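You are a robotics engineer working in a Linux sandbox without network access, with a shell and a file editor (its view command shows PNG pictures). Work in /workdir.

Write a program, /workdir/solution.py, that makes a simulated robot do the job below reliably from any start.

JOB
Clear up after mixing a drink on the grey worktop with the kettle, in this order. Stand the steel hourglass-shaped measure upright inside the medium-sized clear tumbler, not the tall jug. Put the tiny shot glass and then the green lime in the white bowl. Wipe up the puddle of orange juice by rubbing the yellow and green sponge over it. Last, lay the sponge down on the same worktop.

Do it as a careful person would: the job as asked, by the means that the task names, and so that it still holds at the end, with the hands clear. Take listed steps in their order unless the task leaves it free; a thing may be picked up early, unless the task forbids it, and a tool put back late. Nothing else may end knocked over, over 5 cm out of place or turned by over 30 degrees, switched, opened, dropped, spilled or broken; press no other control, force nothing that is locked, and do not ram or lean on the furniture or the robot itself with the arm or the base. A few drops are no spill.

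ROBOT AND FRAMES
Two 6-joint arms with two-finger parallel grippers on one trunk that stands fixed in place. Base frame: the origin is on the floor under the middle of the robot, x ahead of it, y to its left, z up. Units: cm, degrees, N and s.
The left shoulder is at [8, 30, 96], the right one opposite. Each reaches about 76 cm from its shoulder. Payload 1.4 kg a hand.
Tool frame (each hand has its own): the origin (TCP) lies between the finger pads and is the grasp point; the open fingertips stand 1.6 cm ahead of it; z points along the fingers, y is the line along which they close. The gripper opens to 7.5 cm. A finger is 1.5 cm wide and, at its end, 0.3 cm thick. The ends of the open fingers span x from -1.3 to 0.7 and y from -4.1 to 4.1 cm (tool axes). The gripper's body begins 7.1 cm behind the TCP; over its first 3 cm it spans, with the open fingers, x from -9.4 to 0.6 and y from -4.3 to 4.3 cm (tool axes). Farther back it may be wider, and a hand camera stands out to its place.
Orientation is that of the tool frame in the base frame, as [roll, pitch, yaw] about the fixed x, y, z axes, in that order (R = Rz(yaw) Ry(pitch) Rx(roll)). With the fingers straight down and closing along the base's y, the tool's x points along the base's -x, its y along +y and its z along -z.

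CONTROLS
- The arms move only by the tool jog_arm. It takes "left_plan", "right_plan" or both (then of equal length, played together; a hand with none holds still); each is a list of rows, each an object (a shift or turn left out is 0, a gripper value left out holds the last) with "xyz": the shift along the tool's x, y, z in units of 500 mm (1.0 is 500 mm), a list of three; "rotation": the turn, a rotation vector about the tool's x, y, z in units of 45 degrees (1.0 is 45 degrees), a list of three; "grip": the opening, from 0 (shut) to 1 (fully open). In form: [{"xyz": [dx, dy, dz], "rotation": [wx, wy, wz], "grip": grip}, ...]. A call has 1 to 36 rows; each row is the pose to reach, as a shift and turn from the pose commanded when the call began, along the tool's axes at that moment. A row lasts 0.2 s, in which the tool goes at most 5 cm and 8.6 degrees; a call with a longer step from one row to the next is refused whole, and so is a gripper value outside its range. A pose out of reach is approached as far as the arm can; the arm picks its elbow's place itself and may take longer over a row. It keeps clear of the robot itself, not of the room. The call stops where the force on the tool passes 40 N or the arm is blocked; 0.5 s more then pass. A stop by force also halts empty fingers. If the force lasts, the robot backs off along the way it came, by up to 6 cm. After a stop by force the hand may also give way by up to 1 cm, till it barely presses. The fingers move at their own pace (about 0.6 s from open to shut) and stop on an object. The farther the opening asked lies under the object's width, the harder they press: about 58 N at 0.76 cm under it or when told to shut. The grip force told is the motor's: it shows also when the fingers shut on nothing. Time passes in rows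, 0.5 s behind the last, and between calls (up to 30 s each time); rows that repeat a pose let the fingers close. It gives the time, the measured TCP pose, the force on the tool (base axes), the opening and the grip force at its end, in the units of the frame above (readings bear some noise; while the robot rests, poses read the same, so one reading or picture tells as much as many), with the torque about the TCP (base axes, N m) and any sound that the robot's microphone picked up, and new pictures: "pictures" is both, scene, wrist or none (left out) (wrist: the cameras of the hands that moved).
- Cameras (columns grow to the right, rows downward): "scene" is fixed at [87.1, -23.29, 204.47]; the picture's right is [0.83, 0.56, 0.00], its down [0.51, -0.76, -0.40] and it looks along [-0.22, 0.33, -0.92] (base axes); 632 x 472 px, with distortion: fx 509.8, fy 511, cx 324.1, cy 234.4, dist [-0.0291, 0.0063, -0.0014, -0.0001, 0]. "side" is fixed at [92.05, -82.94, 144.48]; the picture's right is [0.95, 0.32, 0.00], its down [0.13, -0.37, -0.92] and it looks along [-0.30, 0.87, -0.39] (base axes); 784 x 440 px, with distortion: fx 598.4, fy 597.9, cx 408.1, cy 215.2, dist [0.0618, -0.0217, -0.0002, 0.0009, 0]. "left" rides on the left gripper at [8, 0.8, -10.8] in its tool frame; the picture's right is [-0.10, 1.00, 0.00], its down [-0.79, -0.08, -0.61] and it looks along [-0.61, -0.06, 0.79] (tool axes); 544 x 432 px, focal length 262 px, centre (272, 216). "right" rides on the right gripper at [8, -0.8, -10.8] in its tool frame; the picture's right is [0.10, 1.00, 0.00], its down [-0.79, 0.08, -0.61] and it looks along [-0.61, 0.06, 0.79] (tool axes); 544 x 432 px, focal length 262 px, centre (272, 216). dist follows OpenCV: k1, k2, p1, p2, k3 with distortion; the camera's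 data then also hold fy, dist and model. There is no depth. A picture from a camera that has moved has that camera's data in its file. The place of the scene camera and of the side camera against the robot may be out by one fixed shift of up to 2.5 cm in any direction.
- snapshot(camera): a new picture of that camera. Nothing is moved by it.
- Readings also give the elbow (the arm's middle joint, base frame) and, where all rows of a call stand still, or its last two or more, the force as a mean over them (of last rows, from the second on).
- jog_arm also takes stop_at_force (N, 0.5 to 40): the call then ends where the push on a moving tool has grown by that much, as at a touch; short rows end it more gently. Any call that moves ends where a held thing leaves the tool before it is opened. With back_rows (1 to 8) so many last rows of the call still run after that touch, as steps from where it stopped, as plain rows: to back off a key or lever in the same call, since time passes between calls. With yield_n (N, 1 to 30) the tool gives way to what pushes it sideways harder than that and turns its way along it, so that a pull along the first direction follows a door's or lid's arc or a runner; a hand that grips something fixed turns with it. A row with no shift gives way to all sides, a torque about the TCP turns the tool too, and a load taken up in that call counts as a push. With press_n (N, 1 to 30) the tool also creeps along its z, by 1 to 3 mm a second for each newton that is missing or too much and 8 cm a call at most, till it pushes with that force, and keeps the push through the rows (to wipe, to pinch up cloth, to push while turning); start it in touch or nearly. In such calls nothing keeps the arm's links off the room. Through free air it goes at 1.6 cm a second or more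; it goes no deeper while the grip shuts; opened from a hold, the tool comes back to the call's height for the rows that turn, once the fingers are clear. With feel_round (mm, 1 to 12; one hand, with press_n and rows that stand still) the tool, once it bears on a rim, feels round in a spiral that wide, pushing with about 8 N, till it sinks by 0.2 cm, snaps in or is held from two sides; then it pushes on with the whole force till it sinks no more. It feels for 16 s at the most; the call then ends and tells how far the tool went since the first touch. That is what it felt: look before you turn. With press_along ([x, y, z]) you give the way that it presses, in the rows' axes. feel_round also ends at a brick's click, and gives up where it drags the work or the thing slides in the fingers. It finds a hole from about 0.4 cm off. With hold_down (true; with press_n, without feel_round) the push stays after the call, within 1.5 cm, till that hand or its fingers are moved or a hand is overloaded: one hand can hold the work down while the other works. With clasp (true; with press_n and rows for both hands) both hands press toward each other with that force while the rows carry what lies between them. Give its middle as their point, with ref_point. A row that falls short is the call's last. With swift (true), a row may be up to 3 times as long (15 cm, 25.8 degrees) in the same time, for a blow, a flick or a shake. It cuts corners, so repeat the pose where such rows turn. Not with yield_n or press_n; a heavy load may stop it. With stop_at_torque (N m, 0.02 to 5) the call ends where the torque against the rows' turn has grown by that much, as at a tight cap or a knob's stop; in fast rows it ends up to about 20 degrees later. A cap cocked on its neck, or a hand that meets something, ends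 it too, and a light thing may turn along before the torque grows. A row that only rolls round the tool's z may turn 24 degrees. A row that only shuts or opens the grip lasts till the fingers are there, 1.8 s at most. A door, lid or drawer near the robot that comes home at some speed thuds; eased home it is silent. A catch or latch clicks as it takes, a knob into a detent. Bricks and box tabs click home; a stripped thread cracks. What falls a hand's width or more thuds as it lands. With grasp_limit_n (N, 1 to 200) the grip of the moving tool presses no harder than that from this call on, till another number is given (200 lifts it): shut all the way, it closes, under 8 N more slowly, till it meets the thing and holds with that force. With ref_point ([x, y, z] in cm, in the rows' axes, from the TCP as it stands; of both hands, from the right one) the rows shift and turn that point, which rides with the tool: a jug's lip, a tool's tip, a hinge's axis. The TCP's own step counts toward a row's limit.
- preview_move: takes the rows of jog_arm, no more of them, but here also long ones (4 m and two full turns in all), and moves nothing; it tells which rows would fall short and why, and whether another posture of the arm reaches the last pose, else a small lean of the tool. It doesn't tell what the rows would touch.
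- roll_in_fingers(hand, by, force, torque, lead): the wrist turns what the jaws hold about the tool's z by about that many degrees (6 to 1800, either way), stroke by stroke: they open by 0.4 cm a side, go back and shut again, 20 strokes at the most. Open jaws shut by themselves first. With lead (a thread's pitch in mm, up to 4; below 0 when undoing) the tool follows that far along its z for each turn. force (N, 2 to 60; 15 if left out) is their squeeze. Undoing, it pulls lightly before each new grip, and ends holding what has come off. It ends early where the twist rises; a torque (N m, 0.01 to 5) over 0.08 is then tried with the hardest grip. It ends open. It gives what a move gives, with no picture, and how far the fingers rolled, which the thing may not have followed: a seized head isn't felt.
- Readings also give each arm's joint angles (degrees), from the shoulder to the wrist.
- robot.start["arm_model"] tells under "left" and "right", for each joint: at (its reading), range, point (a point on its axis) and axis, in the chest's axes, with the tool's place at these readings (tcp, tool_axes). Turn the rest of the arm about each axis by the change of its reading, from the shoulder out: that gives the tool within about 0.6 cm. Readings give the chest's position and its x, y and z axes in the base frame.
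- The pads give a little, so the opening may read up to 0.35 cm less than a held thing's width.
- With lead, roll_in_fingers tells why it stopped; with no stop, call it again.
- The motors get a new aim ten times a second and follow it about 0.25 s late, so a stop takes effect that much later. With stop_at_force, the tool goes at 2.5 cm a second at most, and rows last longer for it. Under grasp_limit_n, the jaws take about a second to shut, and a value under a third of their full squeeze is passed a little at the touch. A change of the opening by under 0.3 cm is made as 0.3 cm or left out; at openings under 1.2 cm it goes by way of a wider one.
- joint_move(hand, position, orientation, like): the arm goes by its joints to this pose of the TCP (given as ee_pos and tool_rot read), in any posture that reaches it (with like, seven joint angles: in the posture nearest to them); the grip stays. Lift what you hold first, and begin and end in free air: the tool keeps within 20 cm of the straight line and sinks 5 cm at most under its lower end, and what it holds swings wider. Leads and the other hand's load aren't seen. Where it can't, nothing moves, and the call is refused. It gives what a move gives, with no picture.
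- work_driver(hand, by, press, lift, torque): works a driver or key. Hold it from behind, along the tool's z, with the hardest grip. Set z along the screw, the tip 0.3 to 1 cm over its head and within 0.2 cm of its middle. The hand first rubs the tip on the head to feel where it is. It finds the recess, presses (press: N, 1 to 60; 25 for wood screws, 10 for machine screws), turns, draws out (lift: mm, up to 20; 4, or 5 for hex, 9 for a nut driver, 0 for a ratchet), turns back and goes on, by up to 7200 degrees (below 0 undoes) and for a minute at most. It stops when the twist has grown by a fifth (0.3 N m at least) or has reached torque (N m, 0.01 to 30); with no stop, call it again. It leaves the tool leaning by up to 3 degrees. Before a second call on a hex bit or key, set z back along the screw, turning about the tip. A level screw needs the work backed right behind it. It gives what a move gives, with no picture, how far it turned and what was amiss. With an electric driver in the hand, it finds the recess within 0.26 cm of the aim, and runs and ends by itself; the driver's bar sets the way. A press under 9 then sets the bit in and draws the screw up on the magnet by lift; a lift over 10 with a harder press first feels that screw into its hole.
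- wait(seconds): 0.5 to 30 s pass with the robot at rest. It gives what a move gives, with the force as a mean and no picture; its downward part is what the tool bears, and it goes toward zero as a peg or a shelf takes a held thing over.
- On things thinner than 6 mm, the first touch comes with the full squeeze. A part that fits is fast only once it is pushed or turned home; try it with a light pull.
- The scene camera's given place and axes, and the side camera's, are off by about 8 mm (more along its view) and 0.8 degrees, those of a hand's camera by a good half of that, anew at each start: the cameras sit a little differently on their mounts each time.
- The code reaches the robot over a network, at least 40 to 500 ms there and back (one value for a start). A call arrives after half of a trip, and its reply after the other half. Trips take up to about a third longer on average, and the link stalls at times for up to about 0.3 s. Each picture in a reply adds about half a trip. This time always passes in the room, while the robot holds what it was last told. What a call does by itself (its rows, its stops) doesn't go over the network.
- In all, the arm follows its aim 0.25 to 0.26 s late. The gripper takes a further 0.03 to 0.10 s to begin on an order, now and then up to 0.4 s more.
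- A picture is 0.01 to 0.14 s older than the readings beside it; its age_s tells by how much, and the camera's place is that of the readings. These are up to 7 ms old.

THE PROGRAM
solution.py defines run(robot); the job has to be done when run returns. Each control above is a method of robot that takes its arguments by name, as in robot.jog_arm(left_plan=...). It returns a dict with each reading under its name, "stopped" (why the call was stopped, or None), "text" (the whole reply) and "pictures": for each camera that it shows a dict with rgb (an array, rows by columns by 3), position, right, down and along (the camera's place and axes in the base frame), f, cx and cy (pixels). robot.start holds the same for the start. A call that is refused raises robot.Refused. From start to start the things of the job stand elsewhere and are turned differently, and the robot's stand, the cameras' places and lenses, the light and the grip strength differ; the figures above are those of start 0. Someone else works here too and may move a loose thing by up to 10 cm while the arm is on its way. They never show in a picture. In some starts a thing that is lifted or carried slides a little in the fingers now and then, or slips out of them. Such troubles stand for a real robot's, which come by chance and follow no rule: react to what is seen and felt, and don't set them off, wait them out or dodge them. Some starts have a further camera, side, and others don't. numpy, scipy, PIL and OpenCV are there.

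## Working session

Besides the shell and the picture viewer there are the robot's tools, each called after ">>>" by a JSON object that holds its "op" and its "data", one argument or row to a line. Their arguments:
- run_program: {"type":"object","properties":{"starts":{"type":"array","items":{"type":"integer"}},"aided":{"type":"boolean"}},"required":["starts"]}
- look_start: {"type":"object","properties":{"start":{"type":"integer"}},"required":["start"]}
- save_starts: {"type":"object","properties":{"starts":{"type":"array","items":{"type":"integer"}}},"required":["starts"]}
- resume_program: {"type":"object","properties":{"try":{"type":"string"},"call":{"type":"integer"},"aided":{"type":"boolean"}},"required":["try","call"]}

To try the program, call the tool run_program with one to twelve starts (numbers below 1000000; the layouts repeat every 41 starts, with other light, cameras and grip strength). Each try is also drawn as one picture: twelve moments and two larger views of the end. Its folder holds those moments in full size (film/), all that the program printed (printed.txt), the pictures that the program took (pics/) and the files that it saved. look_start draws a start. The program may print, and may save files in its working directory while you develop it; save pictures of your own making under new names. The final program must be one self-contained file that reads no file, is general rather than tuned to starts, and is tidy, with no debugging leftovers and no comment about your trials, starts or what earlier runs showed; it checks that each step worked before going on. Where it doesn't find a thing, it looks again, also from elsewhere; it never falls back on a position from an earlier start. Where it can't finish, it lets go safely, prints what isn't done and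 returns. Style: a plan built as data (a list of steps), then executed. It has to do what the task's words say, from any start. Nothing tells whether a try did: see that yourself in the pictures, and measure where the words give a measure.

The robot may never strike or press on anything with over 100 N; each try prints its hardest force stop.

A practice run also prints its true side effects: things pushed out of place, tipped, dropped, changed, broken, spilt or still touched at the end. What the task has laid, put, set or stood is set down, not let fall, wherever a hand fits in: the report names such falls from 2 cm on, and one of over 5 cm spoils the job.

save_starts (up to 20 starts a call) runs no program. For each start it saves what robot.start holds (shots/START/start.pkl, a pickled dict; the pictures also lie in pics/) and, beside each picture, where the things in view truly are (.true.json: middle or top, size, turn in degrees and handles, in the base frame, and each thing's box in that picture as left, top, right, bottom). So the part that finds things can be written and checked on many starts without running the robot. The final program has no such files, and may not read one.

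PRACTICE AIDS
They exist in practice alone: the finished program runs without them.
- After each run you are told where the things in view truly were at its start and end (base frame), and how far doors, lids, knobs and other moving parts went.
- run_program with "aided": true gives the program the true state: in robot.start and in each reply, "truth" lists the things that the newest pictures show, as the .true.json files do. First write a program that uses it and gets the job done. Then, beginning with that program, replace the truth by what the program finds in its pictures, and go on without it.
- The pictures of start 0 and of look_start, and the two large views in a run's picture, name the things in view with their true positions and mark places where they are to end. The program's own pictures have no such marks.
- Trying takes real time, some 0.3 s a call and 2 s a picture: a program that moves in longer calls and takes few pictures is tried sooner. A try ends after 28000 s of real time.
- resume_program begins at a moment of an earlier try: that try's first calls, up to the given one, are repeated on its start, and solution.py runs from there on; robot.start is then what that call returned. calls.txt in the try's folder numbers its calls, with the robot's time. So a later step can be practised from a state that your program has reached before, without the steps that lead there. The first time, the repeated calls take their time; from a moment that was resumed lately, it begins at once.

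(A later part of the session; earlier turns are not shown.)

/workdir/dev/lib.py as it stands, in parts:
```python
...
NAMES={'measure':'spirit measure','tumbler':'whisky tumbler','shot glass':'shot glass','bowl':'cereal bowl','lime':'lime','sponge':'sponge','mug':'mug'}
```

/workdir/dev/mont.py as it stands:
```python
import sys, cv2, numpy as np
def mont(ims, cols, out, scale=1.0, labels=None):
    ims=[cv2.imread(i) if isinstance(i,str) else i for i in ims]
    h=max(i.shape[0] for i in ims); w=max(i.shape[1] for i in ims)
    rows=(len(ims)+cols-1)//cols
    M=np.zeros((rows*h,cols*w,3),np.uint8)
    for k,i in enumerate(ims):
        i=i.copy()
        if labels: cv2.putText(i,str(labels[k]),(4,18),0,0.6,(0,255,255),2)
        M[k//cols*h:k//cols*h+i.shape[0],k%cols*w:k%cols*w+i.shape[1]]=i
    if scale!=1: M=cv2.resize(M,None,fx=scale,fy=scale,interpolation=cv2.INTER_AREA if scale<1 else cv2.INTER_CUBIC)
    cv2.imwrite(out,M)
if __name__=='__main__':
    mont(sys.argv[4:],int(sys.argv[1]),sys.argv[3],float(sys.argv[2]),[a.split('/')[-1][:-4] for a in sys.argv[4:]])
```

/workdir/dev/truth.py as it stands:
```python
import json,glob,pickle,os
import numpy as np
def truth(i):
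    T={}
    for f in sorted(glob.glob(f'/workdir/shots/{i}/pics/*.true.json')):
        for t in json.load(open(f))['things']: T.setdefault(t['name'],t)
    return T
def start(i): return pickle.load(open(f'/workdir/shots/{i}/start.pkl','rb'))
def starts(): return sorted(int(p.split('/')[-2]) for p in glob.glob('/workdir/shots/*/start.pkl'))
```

```bash
cd /workdir && cat src/c_overhead.py dev/z_debug.py dev/t_rec.py dev/t_plan.py dev/replay.py; cat build.sh; ps aux | grep python | head
```

```text
# ------------------------------------------------------------------------- finding things from above

class Overhead:
    """A picture redrawn as a plan of the worktop, and the finders that work on such plans."""

    STEP = 0.25
    MARGIN = 3.0

    def __init__(self, view, lens, worktop):
        self.view, self.lens, self.worktop = view, lens, worktop
        self.xs = np.arange(-self.MARGIN, WORKTOP[0], self.STEP)
        self.ys = np.arange(-WORKTOP[1] - self.MARGIN, 0, self.STEP)
        self.cells = worktop.world(grid(self.xs, self.ys, [0])).reshape(len(self.xs), len(self.ys), 3)

    def plan(self, name, height):
        return sample(self.view.maps[name], self.lens.project(self.cells + UP * height))

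    def circles(self, name, height, radii, count=24):
        """For each direction in turn, plans of the values that lie at these radii from each cell."""
        fine = self.STEP / 2
        pad = int(max(radii) / fine) + 2
        xs, ys = (v[0] + fine * np.arange(-pad, 2 * len(v) + pad) for v in (self.xs, self.ys))
        pixels = self.lens.project(self.worktop.world(grid(xs[::4], ys[::4], [height])))
        pixels = pixels.reshape(len(xs[::4]), len(ys[::4]), 2).astype(np.float32)
        pixels = cv2.warpAffine(pixels, np.eye(2, 3) * 4, (len(ys), len(xs)), borderMode=cv2.BORDER_REPLICATE)
        plan = cv2.remap(self.view.maps[name], pixels, None, cv2.INTER_CUBIC, borderMode=cv2.BORDER_REPLICATE)
        for spoke in compass(round_angles(count)):
            shifts = pad + np.round(np.outer(radii, spoke[:2]) / fine).astype(int)
            yield [plan[i:i + 2 * len(self.xs):2, j:j + 2 * len(self.ys):2] for i, j in shifts]

    def ring_scores(self, name, base=0.0):
        """How well each cell does as the middle of a round thing whose foot stands `base` high."""
        height = base + PROFILES[name][-1][0]

        def mean(values):
            total = count = 0
            for count, value in enumerate(values, 1):
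                total = total + np.clip(value, -1, 1)
            return total / count

        if name == "tumbler":
            return mean((np.minimum(a, c) - b) / 0.06 for a, b, c in self.circles("light", height, (3.3, 3.85, 4.4)))
        if name == "shot glass":
            return mean((np.minimum(a, d) - np.minimum(b, c)) / 0.15
                        for a, b, c, d in self.circles("light", height, (1.2, 1.95, 2.15, 2.85)))
        if name == "measure":
            step = mean((b - a) / 0.4 for a, b in self.circles("light", height, (1.65, 2.6)))
            plan = self.plan("light", height)
            dark = cv2.erode(blur(plan, 2), disc(5))
            glint = cv2.dilate(cv2.morphologyEx(self.plan("light", height - 3), cv2.MORPH_TOPHAT, disc(6)), disc(4))
            return 0.5 * step + 0.25 * np.clip(-dark / 0.4 - 1.5, -1, 1) + 0.25 * np.clip(glint / 0.4 - 1, -1, 1)
        if name == "bowl":
            return mean(np.minimum(b - c, a + 0.15) / 0.15 for a, b, c in self.circles("light", height, (5, 7.1, 7.9)))
        if name == "mug":
            cream = mean(2 * a - 1 for a, in self.circles("cream", height, (3.4,)))
            return (cream + mean((b - a) / 0.15 for a, b in self.circles("light", height, (2.9, 3.7)))) / 2
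        ring = mean(np.clip(np.minimum(b - a - 0.2, -0.9 - a) / 0.3, 0, 1)
                    for a, b in self.circles("light", 2.3, (8.4, 9.4), 48))
        return ring + mean((-0.4 - a) / 0.3 for a, in self.circles("light", height, (4.5,))) / 2 - 0.5

    def best_ring(self, name, free, base=0.0):
        """The likeliest foot of a round thing among the `free` cells, and its score."""
        own = self.worktop.own(self.cells)
        free = free & (own[..., 0] > 0) & (own[..., 0] < WORKTOP[0] - 8) & (own[..., 1] > -WORKTOP[1] - 1) & (own[..., 1] < -2)
        scores = np.where(free, blur(self.ring_scores(name, base), 0.6), -1)
        best = np.unravel_index(scores.argmax(), scores.shape)
        return self.cells[best] + UP * base, float(scores[best])

    def handle_yaw(self, name, foot):
        """The direction in which the mug's or the kettle's handle stands out."""
        yaws = round_angles(72)
        spots = {"mug": [(0, 6.6, z) for z in (3.5, 5, 6.5, 8)],
                 "kettle": [(0, 11.7, z) for z in (9, 13, 17)] + [(SWITCH, r, 4) for r in (10.5, 11, 11.5)]}[name]
        pixels = self.lens.project(np.stack([foot + compass(yaws + a) * r + UP * z for a, r, z in spots], 1))
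        if name == "mug":
            values = sample(self.view.maps["cream"], pixels)
        else:
            values = np.clip(-sample(self.view.maps["light"], pixels), 0, 0.8)
        beside = np.maximum(np.roll(values, 3, 0), np.roll(values, -3, 0))
        return yaws[(values - 0.7 * beside).mean(1).argmax()]

    def blobs(self, colour, height, level=0.5):
        """Patches of a colour, largest first, as (area, cells, border)."""
        mask = (blur(self.plan(colour, height), 0.7) > level).astype(np.uint8)
        found = []
        for contour in cv2.findContours(mask, cv2.RETR_EXTERNAL, cv2.CHAIN_APPROX_NONE)[0]:
            filled = cv2.drawContours(np.zeros_like(mask), [contour], 0, 1, -1) > 0
            found.append((filled.sum() * self.STEP ** 2, self.cells[filled],
                          self.cells[contour[:, 0, 1], contour[:, 0, 0]]))
        return sorted(found, key=lambda blob: -blob[0])

    def find_blob(self, name, base=0.0):
        """The foot and the long direction of the lime or the sponge, or None."""
        colour, height, low, high = {"lime": ("lime", LIME[2], 12, 32), "sponge": ("green", 2 * SPONGE[2], 30, 70)}[name]
        for area, cells, _ in self.blobs(colour, base + height):
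            if low < area < high:
                long = np.linalg.eigh(np.cov(cells[:, :2].T))[1][:, 1]
                return cells.mean(0) + UP * base, bearing(long)
        return None

    def find_puddle(self):
        """The middle of the puddle and its border (anticlockwise, about the middle), or None."""
        for area, cells, border in self.blobs("orange", 0.0)[:1]:
            if area > 5:
                middle = cells.mean(0)
                border = sum(np.roll(border - middle, k, 0) for k in (-1, 0, 1)) / 3
                if np.cross(border, np.roll(border, -1, 0))[:, 2].sum() < 0:
                    border = border[::-1]
                out = np.cross(unit(np.roll(border, -2, 0) - np.roll(border, 2, 0)), UP)
                return middle, (border + out * self.STEP / 2)[::2]
        return None


def find_worktop(view, lens):
    """The worktop's front corner at the wall and its turn, from its front, back and side edges."""
    depth, width = WORKTOP

    def strength(points, out):
        pixels = lens.project(points)
        edge = view.edge("bright", pixels, unit(lens.project(points + out) - pixels))
        return (edge / (1 + abs(edge)) * view.shows(pixels)).mean(-1)

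    best = (-np.inf,)
    fronts, sides = np.arange(22, 65, 0.25), np.arange(20, 85, 0.25)
    for yaw in np.arange(-8, 8.1, 0.5):
        axes = turn(UP * yaw)
        lines = grid(fronts, np.linspace(-15, 30, 30), [TOP]).reshape(len(fronts), -1, 3) @ axes.T
        x = strength(lines, -axes[:, 0]) + strength(lines + depth * axes[:, 0], axes[:, 0])
        front = fronts[x.argmax()]
        lines = grid(sides, front + np.linspace(2, 0.6 * depth, 24), [TOP])[:, [1, 0, 2]]
        y = strength(lines.reshape(len(sides), -1, 3) @ axes.T, axes[:, 1])
        y += 0.3 * (sides - sides[0]) / np.ptp(sides)
        if x.max() + y.max() > best[0]:
            best = (x.max() + y.max(), axes @ [front, sides[y.argmax()], TOP], yaw)
    return best[1:]




# ---- development harness
import os, pickle, time, traceback
_LOG = []; _LAST = {}; _N = [0]; _REC = []
def _log(*a): _LOG.append(' '.join(str(x) for x in a))
def _draw(W, v):
    im = np.ascontiguousarray(v.reply['pictures'][v.camera]['rgb'][..., ::-1]).copy()
    for n in list(W.things) + ['fingers']:
        if n in ('kettle', 'mug'): continue
        inh = n == 'fingers' or n in W.holders
        if inh and (v.camera == 'scene' or W.holders.get(n, v.camera) != v.camera): continue
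        lens = W.lens(v, in_hand=inh)
        E = finger_outline(v.reply[v.camera + '_finger_gap']) if n == 'fingers' else W.thing(n).outline(lens.place)
        P = np.vstack([e[1] for e in E])
        for p in lens.project(P[lens.depth(P) > 2])[::(2 if v.camera == 'scene' else 1)]:
            cv2.circle(im, tuple(int(x) for x in np.round(p * 8)), 5, (0, 0, 255), -1, cv2.LINE_AA, 3)
    return im
def _f(x): return '[' + ' '.join(f'{v:.1f}' for v in np.ravel(x)) + ']'
_follow, _find, _arm_follow, _run = Eyes.follow, Eyes.find, Arm.follow, run
def _shot(self, view, what):
    _N[0] += 1; os.makedirs('ov', exist_ok=True)
    cv2.imwrite(f'ov/{_N[0]:03d}_{view.camera}.jpg', _draw(self.world, view))
    W = self.world
    extra = '' if view.camera == 'scene' else ' J' + _f(W.state[W.slots[view.camera, 'joints']][3:]) + (' P' + _f(W.state[W.slots[view.camera, 'play']]) if abs(W.state[W.slots[view.camera, 'play']]).max() > .45 else '')
    if W.load(view.camera): extra += ' held ' + _f(W.load(view.camera).foot) + _f(W.load(view.camera).axes[:, 2] * 57.3)
    for n in W.things:
        if n in W.holders or n in ('kettle', 'mug'): _LAST.pop(n, None); continue
        f = W.thing(n).foot
        if n not in _LAST or np.linalg.norm(f - _LAST[n]) > 0.5:
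            if n in _LAST or 'FIND' not in what: extra += f' {n[:3]}>' + _f(f)
            _LAST[n] = f
    _log(f'  #{_N[0]} {view.camera}', what, extra)
def _follow2(self, view, *a, **k):
    s = _follow(self, view, *a, **k); _shot(self, view, ' '.join(f'{n[:3]}{v * 100:.0f}' for n, v in s.items())); return s
def _find2(self, view, names, *a, **k):
    s = _find(self, view, names, *a, **k)
    if names: _shot(self, view, f'FIND {list(names)} -> ' + ' '.join(n[:3] + _f(self.world.thing(n).foot) for n in s))
    return s
def _arm_follow2(self, poses, *a, **k):
    s = _arm_follow(self, poses, *a, **k); p, R = self.pose; r = self.job.reply
    _log(f"{len(_REC):3d} t{r['time']:.0f} {self.hand[0]} to", _f(poses[-1][0]), f'L{np.degrees(np.arccos(-R[2, 2])):.0f} err', _f((p - poses[-1][0]) * 10), 'mm', _f(turn_of(R @ poses[-1][1].T)), 'F', _f(r[self.hand + '_force']), 'gap', self.gap, s or '')
    return s
Eyes.follow, Eyes.find, Arm.follow = _follow2, _find2, _arm_follow2
def _wrap(name):
    f = getattr(Job, name)
    def g(self, *a, **k):
        _log('==', name, *[x if isinstance(x, str) else '' for x in a]); return f(self, *a, **k)
    setattr(Job, name, g)
for _n in ('take', 'set_down', 'wipe', 'survey', 'stopover', 'recover', 'make_way', 'tour', 'give_up'):
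    if hasattr(Job, _n): _wrap(_n)
_tinit = Trouble.__init__
def _tinit2(self, *a): _log('!! TROUBLE', *a); _tinit(self, *a)
Trouble.__init__ = _tinit2
_juice = Eyes.juice
def _juice2(self, view, cells, *a, **k):
    seen, wet = _juice(self, view, cells, *a, **k); _shot(self, view, f'JUICE seen {seen.mean():.2f} wet {wet.sum()}'); return seen, wet
Eyes.juice = _juice2
class _Spy:
    def __init__(s, robot): s.robot, s.start, s.Refused = robot, robot.start, robot.Refused
    def __getattr__(s, n):
        def call(**k):
            r = getattr(s.robot, n)(**k); _REC.append((n, k, r))
            plan = k.get('left_plan') or k.get('right_plan') or [{}]
            if 'xyz' not in plan[0]: _log(f'{len(_REC):3d} grip', k.get('grasp_limit_n', ''), plan[0], 'gaps', r['left_finger_gap'], r['right_finger_gap'], r['left_grasp_force'], r['right_grasp_force'], r['stopped'] or '')
            for line in r.get('text', '').split('\n'):
                if 'sound' in line.lower() or 'heard' in line.lower(): _log('   SOUND', line[:150])
            return r
        return call
def run(robot):
    cv2.setNumThreads(1)
    try: _run(_Spy(robot))
    except Exception: _log(traceback.format_exc()); print('CRASH', traceback.format_exc()[-300:])
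    finally:
        _log('cpu', time.process_time())
        open('log.txt', 'w').write('\n'.join(_LOG) + '\n')
        for _, _, r in _REC:
            for p in (r.get('pictures') or {}).values(): p['rgb'] = cv2.imencode('.png', p['rgb'])[1]
        pickle.dump((robot.start, _REC), open('rec.pkl', 'wb'))
_SNAP = []
_follow3 = Eyes.follow
def _follow4(self, view, watched=(), *a, **k):
    W = self.world
    _SNAP.append(dict(n=_N[0] + 1, time=view.reply['time'], camera=view.camera, watched=tuple(watched), state=W.state.copy(), spread=W.spread.copy(), slots=dict(W.slots),
                      things={n: dict(t.__dict__) for n, t in W.things.items()}, holders=dict(W.holders)))
    s = _follow3(self, view, watched, *a, **k); _SNAP[-1]['scores'] = s
    return s
Eyes.follow = _follow4
_run5 = run
def run(robot):
    try: _run5(robot)
    finally: pickle.dump(_SNAP, open('snap.pkl', 'wb'))
from lib import *
import pickle
def load(run):
    st,rec=pickle.load(open(f'/workdir/runs/{run}/rec.pkl','rb'))
    for _,_,r in rec:
        for p in (r.get('pictures') or {}).values(): p['rgb']=cv2.imdecode(p['rgb'],1)
    return st,rec
def snaps(run):
    st,rec=pickle.load(open(f'/workdir/runs/{run}/rec.pkl','rb')); R={(r['time'],c):r for _,_,r in rec for c in (r.get('pictures') or {})}
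    for s in pickle.load(open(f'/workdir/runs/{run}/snap.pkl','rb')):
        def world(s=s):
            W=World(st); W.state,W.spread,W.slots,W.holders=s['state'].copy(),s['spread'].copy(),dict(s['slots']),dict(s['holders'])
            W.things={n:Thing(**d) for n,d in s['things'].items()}; return W
        def view(W,s=s):
            r=dict(R[s['time'],s['camera']]); r['pictures']={c:dict(p,rgb=cv2.imdecode(p['rgb'],1)) for c,p in r['pictures'].items()}
            v=View(r,s['camera']); cells=W.thing('worktop').world(grid(np.arange(1,50,1.5),np.arange(-70,-5,1.5),[0]))
            v.balance(W.lens(v).project(cells[W.cover(v).sees(cells)])); return v
        s['world'],s['view']=world,view
        yield s
from lib import *
class FakeJob: pass
def world_from_truth(i):
    r=start(i); T=truth(i); W=World(r); E=Eyes(W); v=E.open(r,'scene'); E.find(v,Job.ALL)
    m=np.array(T['mug']['centre'][:2])
    off=np.r_[np.array(T['cereal bowl']['centre'][:2])-W.thing('bowl').foot[:2],0]
    for n in list(W.things):
        t=W.thing(n); t.foot=t.foot+off
        if n in NAMES and NAMES[n] in T and n!='mug': t.foot=np.r_[T[NAMES[n]]['centre'][:2],TOP]
        if n=='mug': t.axes=turn(UP*-160)
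        W.things[n]=t; W.state[W.slots[n]]=0
    J=Job.__new__(Job); J.world=W; J.sponge_home=W.thing('sponge').foot
    return J
def lean(a): return np.degrees(np.arccos(-a[2,2]))
def sim(J,name,goal,out):
    W=J.world; t0=time.time()
    def do(move,g):
        P=Planner(W); park=J.park_pose(move.hand)
        try:
            P.route(move.hand,park,P.stand_off(move.hand,move.place,move.axes),GRIPS[name].opening)
            P=Planner(W,name); d=P.set_down(move.hand,move.held,g)
            P.route(move.hand,P.stand_off(move.hand,move.place,move.axes),d.path[0],GRIPS[name].width,move.held)
            W.put(Thing(name,d.place+d.axes@move.held.foot,turn(UP*bearing(d.axes@move.held.axes[:,0]))),0.1)
            Planner(W).route(move.hand,P.stand_off(move.hand,d.place,d.axes),park,GRIPS[name].width+.8)
        except Trouble as e: out.append('NOROUTE'); return
        out.append(f'{name[:3]} {move.hand[0]}{lean(move.axes):.0f}/{lean(d.path[0][1]):.0f} {move.cost:.1f}'+(f' z{W.thing(name).foot[2]-TOP:.1f}' if name=='lime' else ''))
    move=Planner(W,name).grasp(W.thing(name),goal(J))
    if move.cost>12:
        s=J.stopover(name,goal,move.cost)
        if s:
            out.append(f'R({move.cost:.0f})'); do(*s); move=Planner(W,name).grasp(W.thing(name),goal(J))
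    if not move.hand: out.append(name[:3]+' FAIL')
    else: do(move,goal(J))
    out.append(f'[{time.time()-t0:.0f}s] |')
if __name__=='__main__':
  for i in [int(a) for a in sys.argv[1:]] or starts():
    J=world_from_truth(i); out=[]
    for name,goal in (("measure", in_tumbler), ("shot glass", at_side_of_bowl),("lime", low_in_bowl), ("sponge", on_puddle)): sim(J,name,goal,out)
    print(i,' '.join(out),flush=True)
"""replay.py RUN : feed the recorded replies to the current code (vision changes only); writes /tmp/rp/log.txt, ov/"""
import os,sys,pickle,glob,shutil
os.environ['OMP_NUM_THREADS']='1'; os.environ['OPENBLAS_NUM_THREADS']='1'
run_dir=os.path.abspath(sys.argv[1])
out=os.environ.get('RP','/tmp/rp'); shutil.rmtree(out,ignore_errors=True); os.makedirs(out); os.chdir(out)
exec(open(sys.argv[2] if len(sys.argv)>2 else '/workdir/solution.py').read())
start,rec=pickle.load(open(run_dir+'/rec.pkl','rb'))
class End(BaseException): pass
class Fake:
    Refused=RuntimeError
    def __init__(s): s.start=start; s.k=0
    def kind(s,k):
        plan=k.get('left_plan') or k.get('right_plan') or [{}]
        return 'pic' if k.get('pictures') else 'grip' if 'xyz' not in plan[0] else 'move'
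    def jog_arm(s,**k):
        kind=s.kind(k)
        if s.k>=len(rec): raise End
        if kind=='move':
            if s.kind(rec[s.k][1])=='move': s.k+=1
        else:
            while s.k<len(rec) and s.kind(rec[s.k][1])!=kind: s.k+=1
            if s.k>=len(rec): raise End
            s.k+=1
        r=dict(rec[s.k-1][2]); r['pictures']={c:dict(p,rgb=cv2.imdecode(p['rgb'],1)) for c,p in (r.get('pictures') or {}).items()} if kind=='pic' else {}
        return r
try: run(Fake())
except End: pass
#!/bin/bash
cd /workdir; cat src/[a-y]_*.py > solution.py; [ "$1" = final ] || cat dev/z_debug.py >> solution.py; python3 -m py_compile solution.py && rm -rf __pycache__; wc -l solution.py
agent     4873  0.0  0.0   4320  2656 ?        S    19:52   0:00 grep python
```

```bash
cd /workdir && cat dev/lib.py | head -40; grep -v "^ *[0-9]* t" runs/014_start6/log.txt | cut -c1-200 | head -70
```

```text
import os; os.environ['OMP_NUM_THREADS']='1'; os.environ['OPENBLAS_NUM_THREADS']='1'; os.environ.setdefault('MALLOC_TRIM_THRESHOLD_','2000000000')
import glob, sys, time
sys.path.insert(0,'/workdir/dev')
from truth import *
from mont import mont
for _f in sorted(glob.glob('/workdir/src/[a-y]_*.py')): exec(compile(open(_f).read(),_f,'exec'))
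cv2.setNumThreads(1)
np.set_printoptions(precision=2,suppress=True,linewidth=200)
NAMES={'measure':'spirit measure','tumbler':'whisky tumbler','shot glass':'shot glass','bowl':'cereal bowl','lime':'lime','sponge':'sponge','mug':'mug'}
  #1 scene wor78  wor>[37.0 47.9 91.0]
  #2 scene FIND ['puddle', 'lime', 'sponge', 'bowl', 'kettle', 'mug', 'tumbler', 'shot glass', 'measure'] -> pud[44.7 -4.6 91.0] lim[45.2 7.2 91.0] spo[41.4 -17.8 91.0] bow[57.5 -15.1 91.0] ket[70.4 3
== tour left
  #3 left pud75 wor77 lim71 spo64 bow82 mea75 tum53 sho44  J[-1.8 -1.1 4.5 -0.2 0.1 -0.1] wor>[37.4 47.1 91.0] pud>[45.6 -5.0 91.0] lim>[46.0 6.8 91.0] spo>[42.3 -18.2 91.0] bow>[58.3 -15.6 91.0] tum>
  #4 left pud72 wor73 lim70 spo68 bow75 tum65 sho67  J[-1.6 -1.4 4.2 -0.3 0.1 0.0]
== tour right
  #5 right pud74 wor74 lim73 spo69 bow62 tum70 sho56  J[0.7 0.3 -1.8 -0.2 0.2 -0.4]
  #6 right pud70 wor75 lim73 bow72 mea76 tum75 sho67  J[0.7 0.2 -2.1 -0.1 0.3 -0.5] wor>[37.2 46.6 91.0]
== survey
  #7 scene pud74 wor79 lim76 spo76 bow80 mea57 tum94 sho81 
== take measure 
  #8 left pud73 lim69 spo60 bow63 wor69 tum65 sho50 mea77  J[-1.8 -1.5 4.1 -0.1 -0.1 -0.0]
  #9 left pud73 lim67 spo57 bow44 wor51 tum70 sho50 mea73  J[-1.9 -1.5 4.1 -0.2 -0.1 -0.0]
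 22 grip 35 {'grip': 0.0} gaps 4.1 7.49 31.2 0.0 
  #10 left mea66 pud73 lim70 spo60 bow66 tum69  J[-1.9 -1.5 4.2 -0.2 -0.1 0.0] held [5.5 0.0 5.4][-41.0 -0.3 -40.0]
== set_down  
  #11 left mea62 wor68 sho86  J[-1.8 -1.5 4.1 -0.2 -0.1 -0.0] held [5.5 0.0 5.3][-41.0 -0.3 -40.1]
  #12 scene pud74 lim76 spo76 bow80 wor78 sho81 
!! TROUBLE the tumbler is not where it was
== recover 
== make_way  
== survey
  #13 scene pud74 wor79 lim76 spo76 bow80 tum94 sho81 
== set_down  
  #14 left mea61 bow88 wor67 sho82  J[-1.8 -1.6 4.0 -0.3 -0.1 -0.0] held [5.5 0.0 5.3][-40.9 -0.3 -40.1]
  #15 scene pud74 lim76 spo76 bow80 wor78 sho81 
!! TROUBLE the tumbler is not where it was
== recover 
== make_way  
== survey
  #16 scene pud74 wor79 lim76 spo76 bow80 tum94 sho81 
== set_down  
  #17 left mea64 wor66 sho84  J[-1.8 -1.7 4.0 -0.3 -0.1 0.0] held [5.4 -0.0 5.6][-35.1 -0.3 -45.3]
  #18 scene pud74 lim76 spo76 bow80 wor78 sho81 
!! TROUBLE the tumbler is not where it was
== recover 
== make_way  
== survey
  #19 scene pud74 wor79 lim76 spo76 bow80 tum94 sho81 
== set_down  
  #20 left mea64 bow88 wor67 sho83  J[-1.8 -1.8 3.9 -0.3 -0.1 -0.0] held [5.4 -0.1 5.6][-35.4 -0.3 -45.1]
  #21 scene pud74 lim76 spo76 bow80 wor78 sho81 
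!! TROUBLE the tumbler is not where it was
== recover 
== make_way  
== survey
  #22 scene pud74 wor79 lim76 spo76 bow80 tum94 sho81 
== set_down  
  #23 left mea67 bow86 wor68 sho85  J[-1.7 -1.8 3.9 -0.3 -0.0 0.0] held [5.4 -0.1 5.6][-35.4 -0.3 -45.1]
  #24 scene pud74 lim76 spo76 bow80 wor78 sho81 
!! TROUBLE the tumbler is not where it was
== recover 
== make_way  
== survey
  #25 scene pud74 wor79 lim76 spo76 bow80 tum94 sho81 
== set_down  
  #26 left mea71 bow85 wor71 sho83  J[-1.6 -1.9 3.8 -0.4 0.0 0.1] held [5.6 -0.1 5.2][-41.2 -0.3 -39.8]
  #27 scene pud74 lim76 spo76 bow80 wor78 sho81 
!! TROUBLE the tumbler is not where it was
== give_up
== set_down  
  #28 left mea65 pud70 lim64 bow75 sho50  J[-1.6 -1.9 3.8 -0.4 0.0 0.1] held [5.6 -0.1 5.2][-41.4 -0.3 -39.6]
  #29 left mea75 pud70 lim65 bow76 sho64  J[-1.6 -1.9 3.9 -0.4 0.1 0.2] held [5.6 -0.1 5.5][-38.1 -0.3 -42.8]
 65 grip  {'grip': 0.6666666666666666} gaps 4.97 7.49 0.1 0.0 
  #30 left pud72 lim66 bow77 wor79 mea77 tum67 sho42  J[-1.6 -2.1 3.7 -0.4 0.2 0.2] mea>[42.7 19.9 91.0]
cpu 40.256039014
```

```bash
cd /workdir && python3 dev/mont.py 2 1 v/m.png runs/014_start6/ov/011_left.jpg runs/014_start6/ov/014_left.jpg runs/014_start6/ov/013_scene.jpg runs/014_start6/ov/012_scene.jpg
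```

```text
(no output)
```

View /workdir/v/m.png

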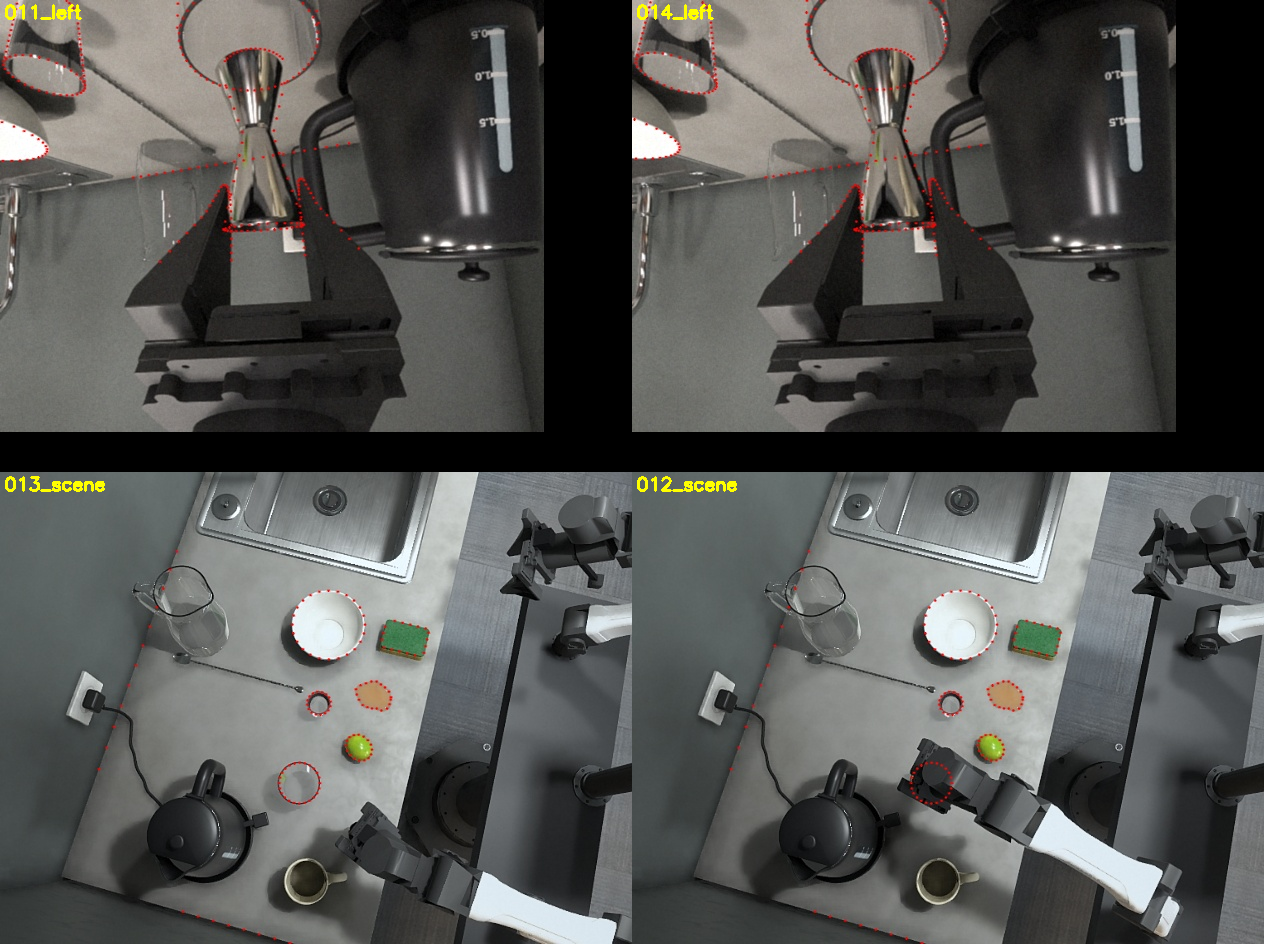

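```bash
cd /workdir && for d in runs/014_start*; do echo "== $d $(grep -c '^  #' $d/log.txt) pics $(tail -1 $d/log.txt)"; grep -E "TROUBLE|SOUND" $d/log.txt | sort | uniq -c | cut -c1-140; done; ls runs/014_start0; cat /tmp/d.log
```

```text
== runs/014_start0 22 pics cpu 31.539533262
      6 !! TROUBLE the shot glass cannot be reached
== runs/014_start1 51 pics cpu 63.529079533
      1 !! TROUBLE the bowl is not where it was
== runs/014_start10 43 pics cpu 65.220799725
== runs/014_start16 53 pics cpu 71.400760805
      1 !! TROUBLE the measure cannot be brought to the tumbler
      1 !! TROUBLE the measure has been moved
== runs/014_start3 43 pics cpu 61.723078887
== runs/014_start34 50 pics cpu 60.698526799
== runs/014_start4 45 pics cpu 60.445380166
== runs/014_start5 12 pics cpu 43.036107376
      6 !! TROUBLE the measure cannot be reached
== runs/014_start6 30 pics cpu 40.256039014
      6 !! TROUBLE the tumbler is not where it was
== runs/014_start7 76 pics cpu 97.226260781
      2 !! TROUBLE the shot glass cannot be brought to the bowl
      3 !! TROUBLE the shot glass has been moved
== runs/014_start8 44 pics cpu 59.677104443
== runs/014_start9 102 pics cpu 213.355839563
      5 !! TROUBLE the lime cannot be brought to the bowl
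      1 !! TROUBLE the measure cannot be brought to the tumbler
calls.txt
film
film.png
log.txt
ov
pics
printed.txt
rec.pkl
snap.pkl
solution.py
```

```bash
cd /workdir && grep -v "^ *[0-9]* t" runs/014_start16/log.txt | cut -c1-220 | head -60
```

```text
  #1 scene wor75  wor>[45.9 55.7 91.0]
  #2 scene FIND ['puddle', 'lime', 'sponge', 'bowl', 'kettle', 'mug', 'tumbler', 'shot glass', 'measure'] -> pud[55.2 4.2 91.0] lim[47.2 11.7 91.0] spo[48.7 -15.6 91.0] bow[67.4 -6.1 91.0] ket[79.2 40.1 91.0] mug[58.4 43
== tour left
  #3 left pud75 wor78 lim72 spo61 bow76 mea59 sho71  J[1.3 2.1 -2.5 -0.2 -0.2 0.0] wor>[46.5 56.4 91.0] pud>[56.0 4.9 91.0] lim>[48.0 12.3 91.0] spo>[49.4 -15.0 91.0] bow>[68.2 -5.5 91.0] tum>[78.9 21.0 91.0] sho>[60.0 2
  #4 left pud72 wor69 lim69 spo66 bow75 mea74 tum66 sho74  J[1.5 2.0 -3.0 -0.2 -0.2 0.0]
== tour right
  #5 right pud74 wor75 lim72 spo67 bow71 tum51 sho71  J[-1.3 -0.1 -0.2 0.0 0.3 -0.0]
  #6 right pud73 wor67 lim71 spo67 bow69 mea57 tum54 sho75  J[-1.3 -0.3 -0.5 -0.0 0.2 -0.0]
== survey
  #7 scene pud74 wor75 lim75 spo75 bow80 mea83 tum79 sho76 
== take measure 
  #8 left wor28 tum72 sho64 mea48  J[1.5 2.2 -2.8 -0.3 -0.4 0.0] mea>[56.6 33.3 91.0]
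!! TROUBLE the measure has been moved
== recover 
== survey
  #9 scene pud75 wor75 lim75 spo75 bow80 mea86 tum79 sho74  mea>[53.7 33.1 91.0]
== take measure 
  #10 left wor21 tum69 sho60 mea55  J[1.0 2.0 -3.0 -0.3 -0.4 0.0]
  #11 left wor18 tum59 sho84 mea88  J[0.9 1.9 -3.0 -0.3 -0.4 -0.0]
 27 grip 35 {'grip': 0.0} gaps 4.1 7.49 33.5 0.0 
  #12 left mea82 wor19 tum70 sho69  J[1.0 1.9 -3.1 -0.3 -0.4 -0.0] held [7.6 0.0 1.5][-56.3 -0.1 -10.9]
== set_down  
!! TROUBLE the measure cannot be brought to the tumbler
== recover 
== make_way  
== survey
  #13 scene pud74 wor75 lim75 spo75 bow80 tum78 sho71 
== set_down  
  #14 left mea85 wor11 tum54 sho82  J[0.9 1.8 -3.1 -0.4 -0.4 -0.0] held [7.6 0.0 1.5][-56.3 -0.1 -10.5]
  #15 left mea83 wor31 tum54 sho86  J[0.9 1.8 -3.1 -0.3 -0.4 -0.1] held [7.6 0.0 1.5][-56.3 -0.1 -10.6]
 40 grip  {'grip': 0.6666666666666666} gaps 4.99 7.49 0.1 0.2 
  #16 left wor30 mea47 tum71 sho67  J[0.9 1.8 -3.1 -1.0 -0.5 -0.1] wor>[45.8 56.1 91.0] pud>[55.5 4.5 91.0] lim>[47.4 12.0 91.0] spo>[48.9 -15.5 91.0] bow>[67.7 -5.9 91.0] tum>[78.3 20.6 91.0] sho>[59.5 20.3 91.0] mea>[5
== take measure 
  #17 left wor30 tum63 sho67 mea56  J[0.9 1.8 -3.2 -0.9 -0.5 -0.1] mea>[51.3 29.8 91.0]
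  #18 left wor13 tum55 sho82 mea64  J[0.9 1.8 -3.2 -0.9 -0.5 -0.1]
 48 grip 35 {'grip': 0.0} gaps 4.13 7.49 33.9 0.1 
  #19 left mea82 wor29 tum72 sho72  J[0.9 1.8 -3.3 -0.9 -0.5 -0.0] held [8.1 -0.0 1.9][-56.2 0.1 -11.2]
== set_down  
  #20 left mea84  J[0.9 1.8 -3.3 -0.9 -0.5 -0.0] held [8.1 -0.0 1.8][-56.4 0.1 -10.2]
  #21 scene pud75 lim75 spo75 bow80 wor75 tum78 sho71 
  #22 left mea87  J[0.9 1.8 -3.3 -0.9 -0.5 -0.0] held [8.1 -0.0 1.8][-56.4 0.1 -10.3]
  #23 scene pud75 lim75 spo75 bow80 wor75 tum78 sho73 
  #24 left mea68 tum69  J[0.8 1.5 -3.4 -0.9 -0.4 -0.1] held [8.2 0.0 1.6][-56.5 0.1 -9.7]
 62 grip  {'grip': 0.6666666666666666} gaps 5.02 7.49 0.4 0.0 
  #25 left wor33 mea66 tum54  J[0.7 1.6 -3.4 -0.8 -0.5 -0.2] mea>[78.6 20.5 92.5]
== survey
  #26 scene pud75 wor76 lim75 spo75 bow80 mea87 tum75 sho73 
== take shot glass 
  #27 left bow79 wor38 mea10 tum35 sho74  J[0.7 1.7 -3.4 -0.9 -0.4 -0.1]
  #28 left bow83 wor40 mea19 tum27 sho70  J[0.6 1.6 -3.5 -0.9 -0.4 -0.1]
 73 grip 35 {'grip': 0.0} gaps 4.61 7.49 33.1 0.0 
  #29 left sho72 bow77 wor45 tum74  J[0.6 1.6 -3.5 -0.9 -0.4 -0.1] held [5.1 -0.0 2.1][-52.1 0.5 -23.9]
== set_down  
  #30 left sho59 bow77  J[0.6 1.6 -3.5 -0.9 -0.4 -0.1] held [5.1 -0.0 2.2][-51.7 0.5 -24.8]
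  #31 left sho59 bow76  J[0.7 1.6 -3.6 -0.9 -0.4 -0.1] held [5.1 -0.0 2.2][-51.4 0.5 -25.3]
  #32 left sho14 bow64  J[0.6 1.7 -3.6 -0.9 -0.4 -0.1] held [5.1 -0.0 2.2][-51.4 0.5 -25.3]
 85 grip  {'grip': 0.72} gaps 5.41 7.49 0.1 0.1 
  #33 left bow70 sho79  J[0.6 1.7 -3.6 -0.9 -0.4 -0.2] sho>[67.8 -4.7 92.1]
== survey
  #34 scene pud69 wor76 lim75 spo74 bow80 mea88 tum76 sho74  sho>[67.1 -4.6 92.1]
```

```bash
cd /workdir && cat > dev/t_dist.py <<'EOF'
from lib import *
rows=[]
for i in starts():
    T=truth(i); d={}
    for n in ('measure','tumbler','shot glass','bowl','lime','sponge'):
        if NAMES[n] in T:
            c=np.array(T[NAMES[n]]['centre'][:2]); d[n]=(np.hypot(*(c-[8,30])),np.hypot(*(c-[8,-30])))
    print(i,' '.join(f'{n[:3]} {a:.0f}/{b:.0f}' for n,(a,b) in d.items()))
EOF
python3 dev/t_dist.py; cat /tmp/d.log; ls runs/014_*/snap.pkl
```

```text
0 mea 60/80 tum 66/75 sho 74/85 bow 76/67 lim 47/60 spo 64/47
1 mea 43/83 tum 46/74 sho 49/69 bow 57/62 lim 30/67 spo 48/46
2 mea 39/57 tum 49/64 sho 60/67 bow 68/53 lim 50/57 spo 66/33
3 mea 37/71 tum 43/67 sho 53/66 bow 62/58 lim 35/53 spo 59/33
4 mea 33/67 tum 46/64 sho 60/74 bow 62/58 lim 34/53 spo 55/40
5 mea 53/81 sho 62/69 bow 70/66 lim 57/74 spo 63/43
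6 mea 35/53 tum 49/67 sho 57/57 bow 69/53 lim 45/53 spo 60/36
7 mea 38/72 tum 45/66 sho 54/71 bow 63/58 lim 31/56 spo 56/41
8 mea 38/55 sho 56/64 bow 76/58 lim 48/43 spo 66/43
9 mea 51/75 tum 71/84 sho 62/68 bow 70/66 lim 44/63 spo 62/46
10 mea 34/57 tum 49/65 sho 62/68 bow 68/53 lim 39/49 spo 62/32
11 mea 39/69 tum 58/75 sho 46/62 bow 62/57 lim 30/62 spo 53/40
12 mea 40/62 tum 49/69 sho 61/63 bow 67/52 lim 40/51 spo 62/36
13 mea 40/57 tum 66/68 sho 54/58 bow 72/52 lim 47/48 spo 69/36
14 mea 35/68 tum 49/75 sho 50/65 bow 60/56 lim 34/55 spo 52/41
15 mea 40/62 tum 54/64 sho 56/57 bow 68/53 lim 42/53 spo 66/34
16 mea 46/78 sho 53/72 bow 70/65 lim 44/58 spo 61/43
17 mea 55/54 tum 60/65 sho 60/52 bow 71/52 lim 48/47 spo 70/34
18 mea 48/72 tum 60/69 sho 65/65 bow 76/63 lim 48/56 spo 66/48
19 mea 32/61 sho 54/61 bow 68/53 lim 44/49 spo 59/34
20 mea 35/62 tum 52/67 sho 57/61 bow 66/52 lim 46/54 spo 65/32
22 mea 31/65 tum 49/73 sho 61/76 bow 63/58 lim 48/62 spo 58/38
23 mea 50/67 tum 61/67 sho 54/56 bow 68/53 lim 43/53 spo 63/36
24 mea 39/65 tum 61/77 sho 47/64 bow 63/57 lim 34/53 spo 54/40
25 mea 32/61 tum 50/67 sho 55/60 bow 69/54 lim 46/52 spo 67/36
26 mea 42/66 tum 60/68 sho 52/59 bow 69/53 lim 32/55 spo 66/30
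27 mea 48/70 tum 58/66 sho 51/55 bow 67/53 lim 40/49 spo 57/34
28 mea 44/69 sho 47/57 bow 65/54 lim 34/56 spo 60/34
29 mea 42/58 tum 60/75 sho 51/64 bow 62/57 lim 31/63 spo 62/40
30 mea 44/61 sho 55/58 bow 73/59 lim 44/49 spo 59/38
31 mea 45/75 sho 44/68 bow 61/56 lim 37/57 spo 55/37
32 mea 49/65 tum 66/74 sho 55/59 bow 68/53 lim 41/47 spo 63/35
33 mea 32/62 tum 43/68 sho 56/68 bow 63/57 lim 36/55 spo 54/38
34 mea 46/63 sho 57/56 bow 75/57 lim 48/51 spo 73/42
35 mea 38/65 tum 66/73 sho 51/60 bow 68/53 lim 35/52 spo 63/37
36 mea 30/62 tum 61/75 sho 42/64 bow 62/57 lim 36/54 spo 56/34
37 mea 47/70 sho 60/62 bow 72/58 lim 47/55 spo 63/41
38 mea 45/71 tum 49/66 sho 63/69 bow 65/55 lim 35/54 spo 58/40
39 mea 31/59 tum 48/73 sho 54/61 bow 62/57 lim 36/53 spo 51/40
runs/014_start0/snap.pkl
runs/014_start1/snap.pkl
runs/014_start16/snap.pkl
runs/014_start3/snap.pkl
runs/014_start4/snap.pkl
runs/014_start5/snap.pkl
runs/014_start6/snap.pkl
runs/014_start7/snap.pkl
runs/014_start8/snap.pkl
```

```bash
cd /workdir && grep -v "^ *[0-9]* t" runs/014_start7/log.txt | cut -c1-170 | sed -n 22,75p
```

```text
== survey
  #15 scene pud74 wor76 lim75 spo76 bow85 mea86 tum87 sho73 
== stopover shot glass  
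== take shot glass 
  #16 left wor77 mea41 sho49  J[2.3 -2.7 1.5 -0.6 -0.4 -0.1]
  #17 left wor77 mea41 sho59  J[2.3 -2.7 1.5 -0.6 -0.4 -0.1]
 45 grip 35 {'grip': 0.0} gaps 4.56 7.49 30.1 0.0 
  #18 left sho45 wor75 mea46  J[2.3 -2.7 1.4 -0.7 -0.4 -0.1] held [3.4 0.0 4.2][-33.8 0.0 -46.3]
== set_down  
  #19 left sho77 lim57 bow88 mea18 tum69  J[2.1 -2.8 1.4 -0.7 -0.4 -0.0] held [2.9 -0.0 4.1][-28.1 0.0 -49.9]
  #20 left sho73 lim57 bow88 mea-10 tum61  J[2.1 -2.8 1.4 -0.7 -0.3 0.0] held [3.5 -0.0 4.0][-32.9 0.0 -46.9]
 55 grip  {'grip': 0.72} gaps 5.38 7.49 0.0 0.1 
  #21 left lim62 bow87 mea33 tum68 sho77  J[2.0 -2.9 1.4 -0.7 -0.4 0.0] sho>[41.8 29.5 91.0]
== take shot glass 
  #22 left bow86 wor37 mea31 tum37 sho73  J[2.2 -2.9 1.3 -0.6 -0.4 -0.0] sho>[42.3 29.2 91.0]
  #23 left lim57 bow39 wor39 mea-10 tum76 sho67  J[2.1 -2.9 1.4 -0.7 -0.4 -0.0]
 63 grip 35 {'grip': 0.0} gaps 4.37 7.49 30.1 0.1 
  #24 left sho3 bow86 mea42 tum28  J[2.2 -3.0 1.3 -0.5 -0.5 0.0] held [3.6 0.0 2.5][-46.8 -0.2 -33.1]
== set_down  
  #25 left sho52 bow74  J[2.2 -3.1 1.2 -0.6 -0.3 -0.0] held [3.7 0.0 3.6][-38.1 -0.2 -42.8]
!! TROUBLE the shot glass cannot be brought to the bowl
== recover 
== make_way  
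== survey
  #26 scene pud74 wor76 lim75 spo76 bow85 mea85 tum87 
== set_down  
  #27 left sho77 bow89 mea40 tum34  J[2.3 -3.0 1.2 -0.5 -0.4 0.0] held [3.6 0.0 4.6][-32.5 -0.2 -47.2]
  #28 left sho65 bow89 mea42 tum32  J[2.3 -3.0 1.1 -0.5 -0.5 0.1] held [3.6 0.1 4.6][-31.9 -0.2 -47.6]
 78 grip  {'grip': 0.72} gaps 5.42 7.49 0.1 0.0 
  #29 left bow89 wor73 mea70 tum53 sho60  J[2.1 -3.0 1.1 -0.2 -0.5 0.0] sho>[44.2 29.1 91.0]
== take shot glass 
  #30 left bow88 wor44 mea28 tum65 sho70  J[2.1 -3.1 1.1 -0.2 -0.4 -0.0]
  #31 left bow56 wor19 mea57 tum49 sho56  J[1.9 -3.0 1.1 -0.2 -0.4 0.0] P[-0.1 -0.1 0.1 0.2 -0.3 0.5]
 86 grip 35 {'grip': 0.0} gaps 4.37 7.49 29.8 0.0 
  #32 left sho80 bow86 wor21 mea49 tum28  J[1.9 -3.0 1.1 -0.1 -0.5 0.1] held [3.6 -0.0 2.1][-48.8 0.1 -30.0]
== set_down  
  #33 left sho66 bow74  J[2.0 -3.1 1.0 -0.2 -0.4 -0.0] held [4.2 -0.1 1.3][-53.9 0.1 -19.4]
!! TROUBLE the shot glass cannot be brought to the bowl
== recover 
== make_way  
== survey
  #34 scene pud75 wor77 lim75 spo76 bow85 mea81 tum88 
== set_down  
  #35 left sho62 mea64 tum30  J[2.0 -3.1 1.0 -0.1 -0.5 0.0] held [4.2 -0.0 1.3][-53.9 0.1 -19.5]
  #36 left sho57 mea54 tum70  J[1.8 -3.1 1.0 -0.2 -0.4 -0.0] held [4.2 -0.0 1.3][-53.8 0.1 -19.8]
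101 grip  {'grip': 0.72} gaps 5.34 7.49 0.1 0.1 
  #37 left wor26 mea71 tum15 sho30  J[1.8 -3.1 1.1 -0.4 -0.4 -0.0] sho>[45.8 29.2 91.0]
== take shot glass 
  #38 left bow88 wor39 mea52 tum52 sho74  J[1.8 -3.1 1.1 -0.4 -0.5 -0.1]
  #39 left bow62 wor18 mea57 tum36 sho68  J[1.8 -3.1 1.1 -0.4 -0.4 0.0] sho>[48.8 29.1 91.0]
!! TROUBLE the shot glass has been moved
== recover 
== survey
  #40 scene pud75 wor76 lim75 spo76 bow85 mea81 tum87 sho77  sho>[45.1 29.5 91.0]
```

```bash
cd /workdir && R=runs/014_start7/ov; python3 dev/mont.py 3 0.9 v/m.png $R/015_scene.jpg $R/016_left.jpg $R/018_left.jpg $R/019_left.jpg $R/024_left.jpg $R/025_left.jpg $R/031_left.jpg $R/033_left.jpg $R/039_left.jpg
```

```text
(no output)
```

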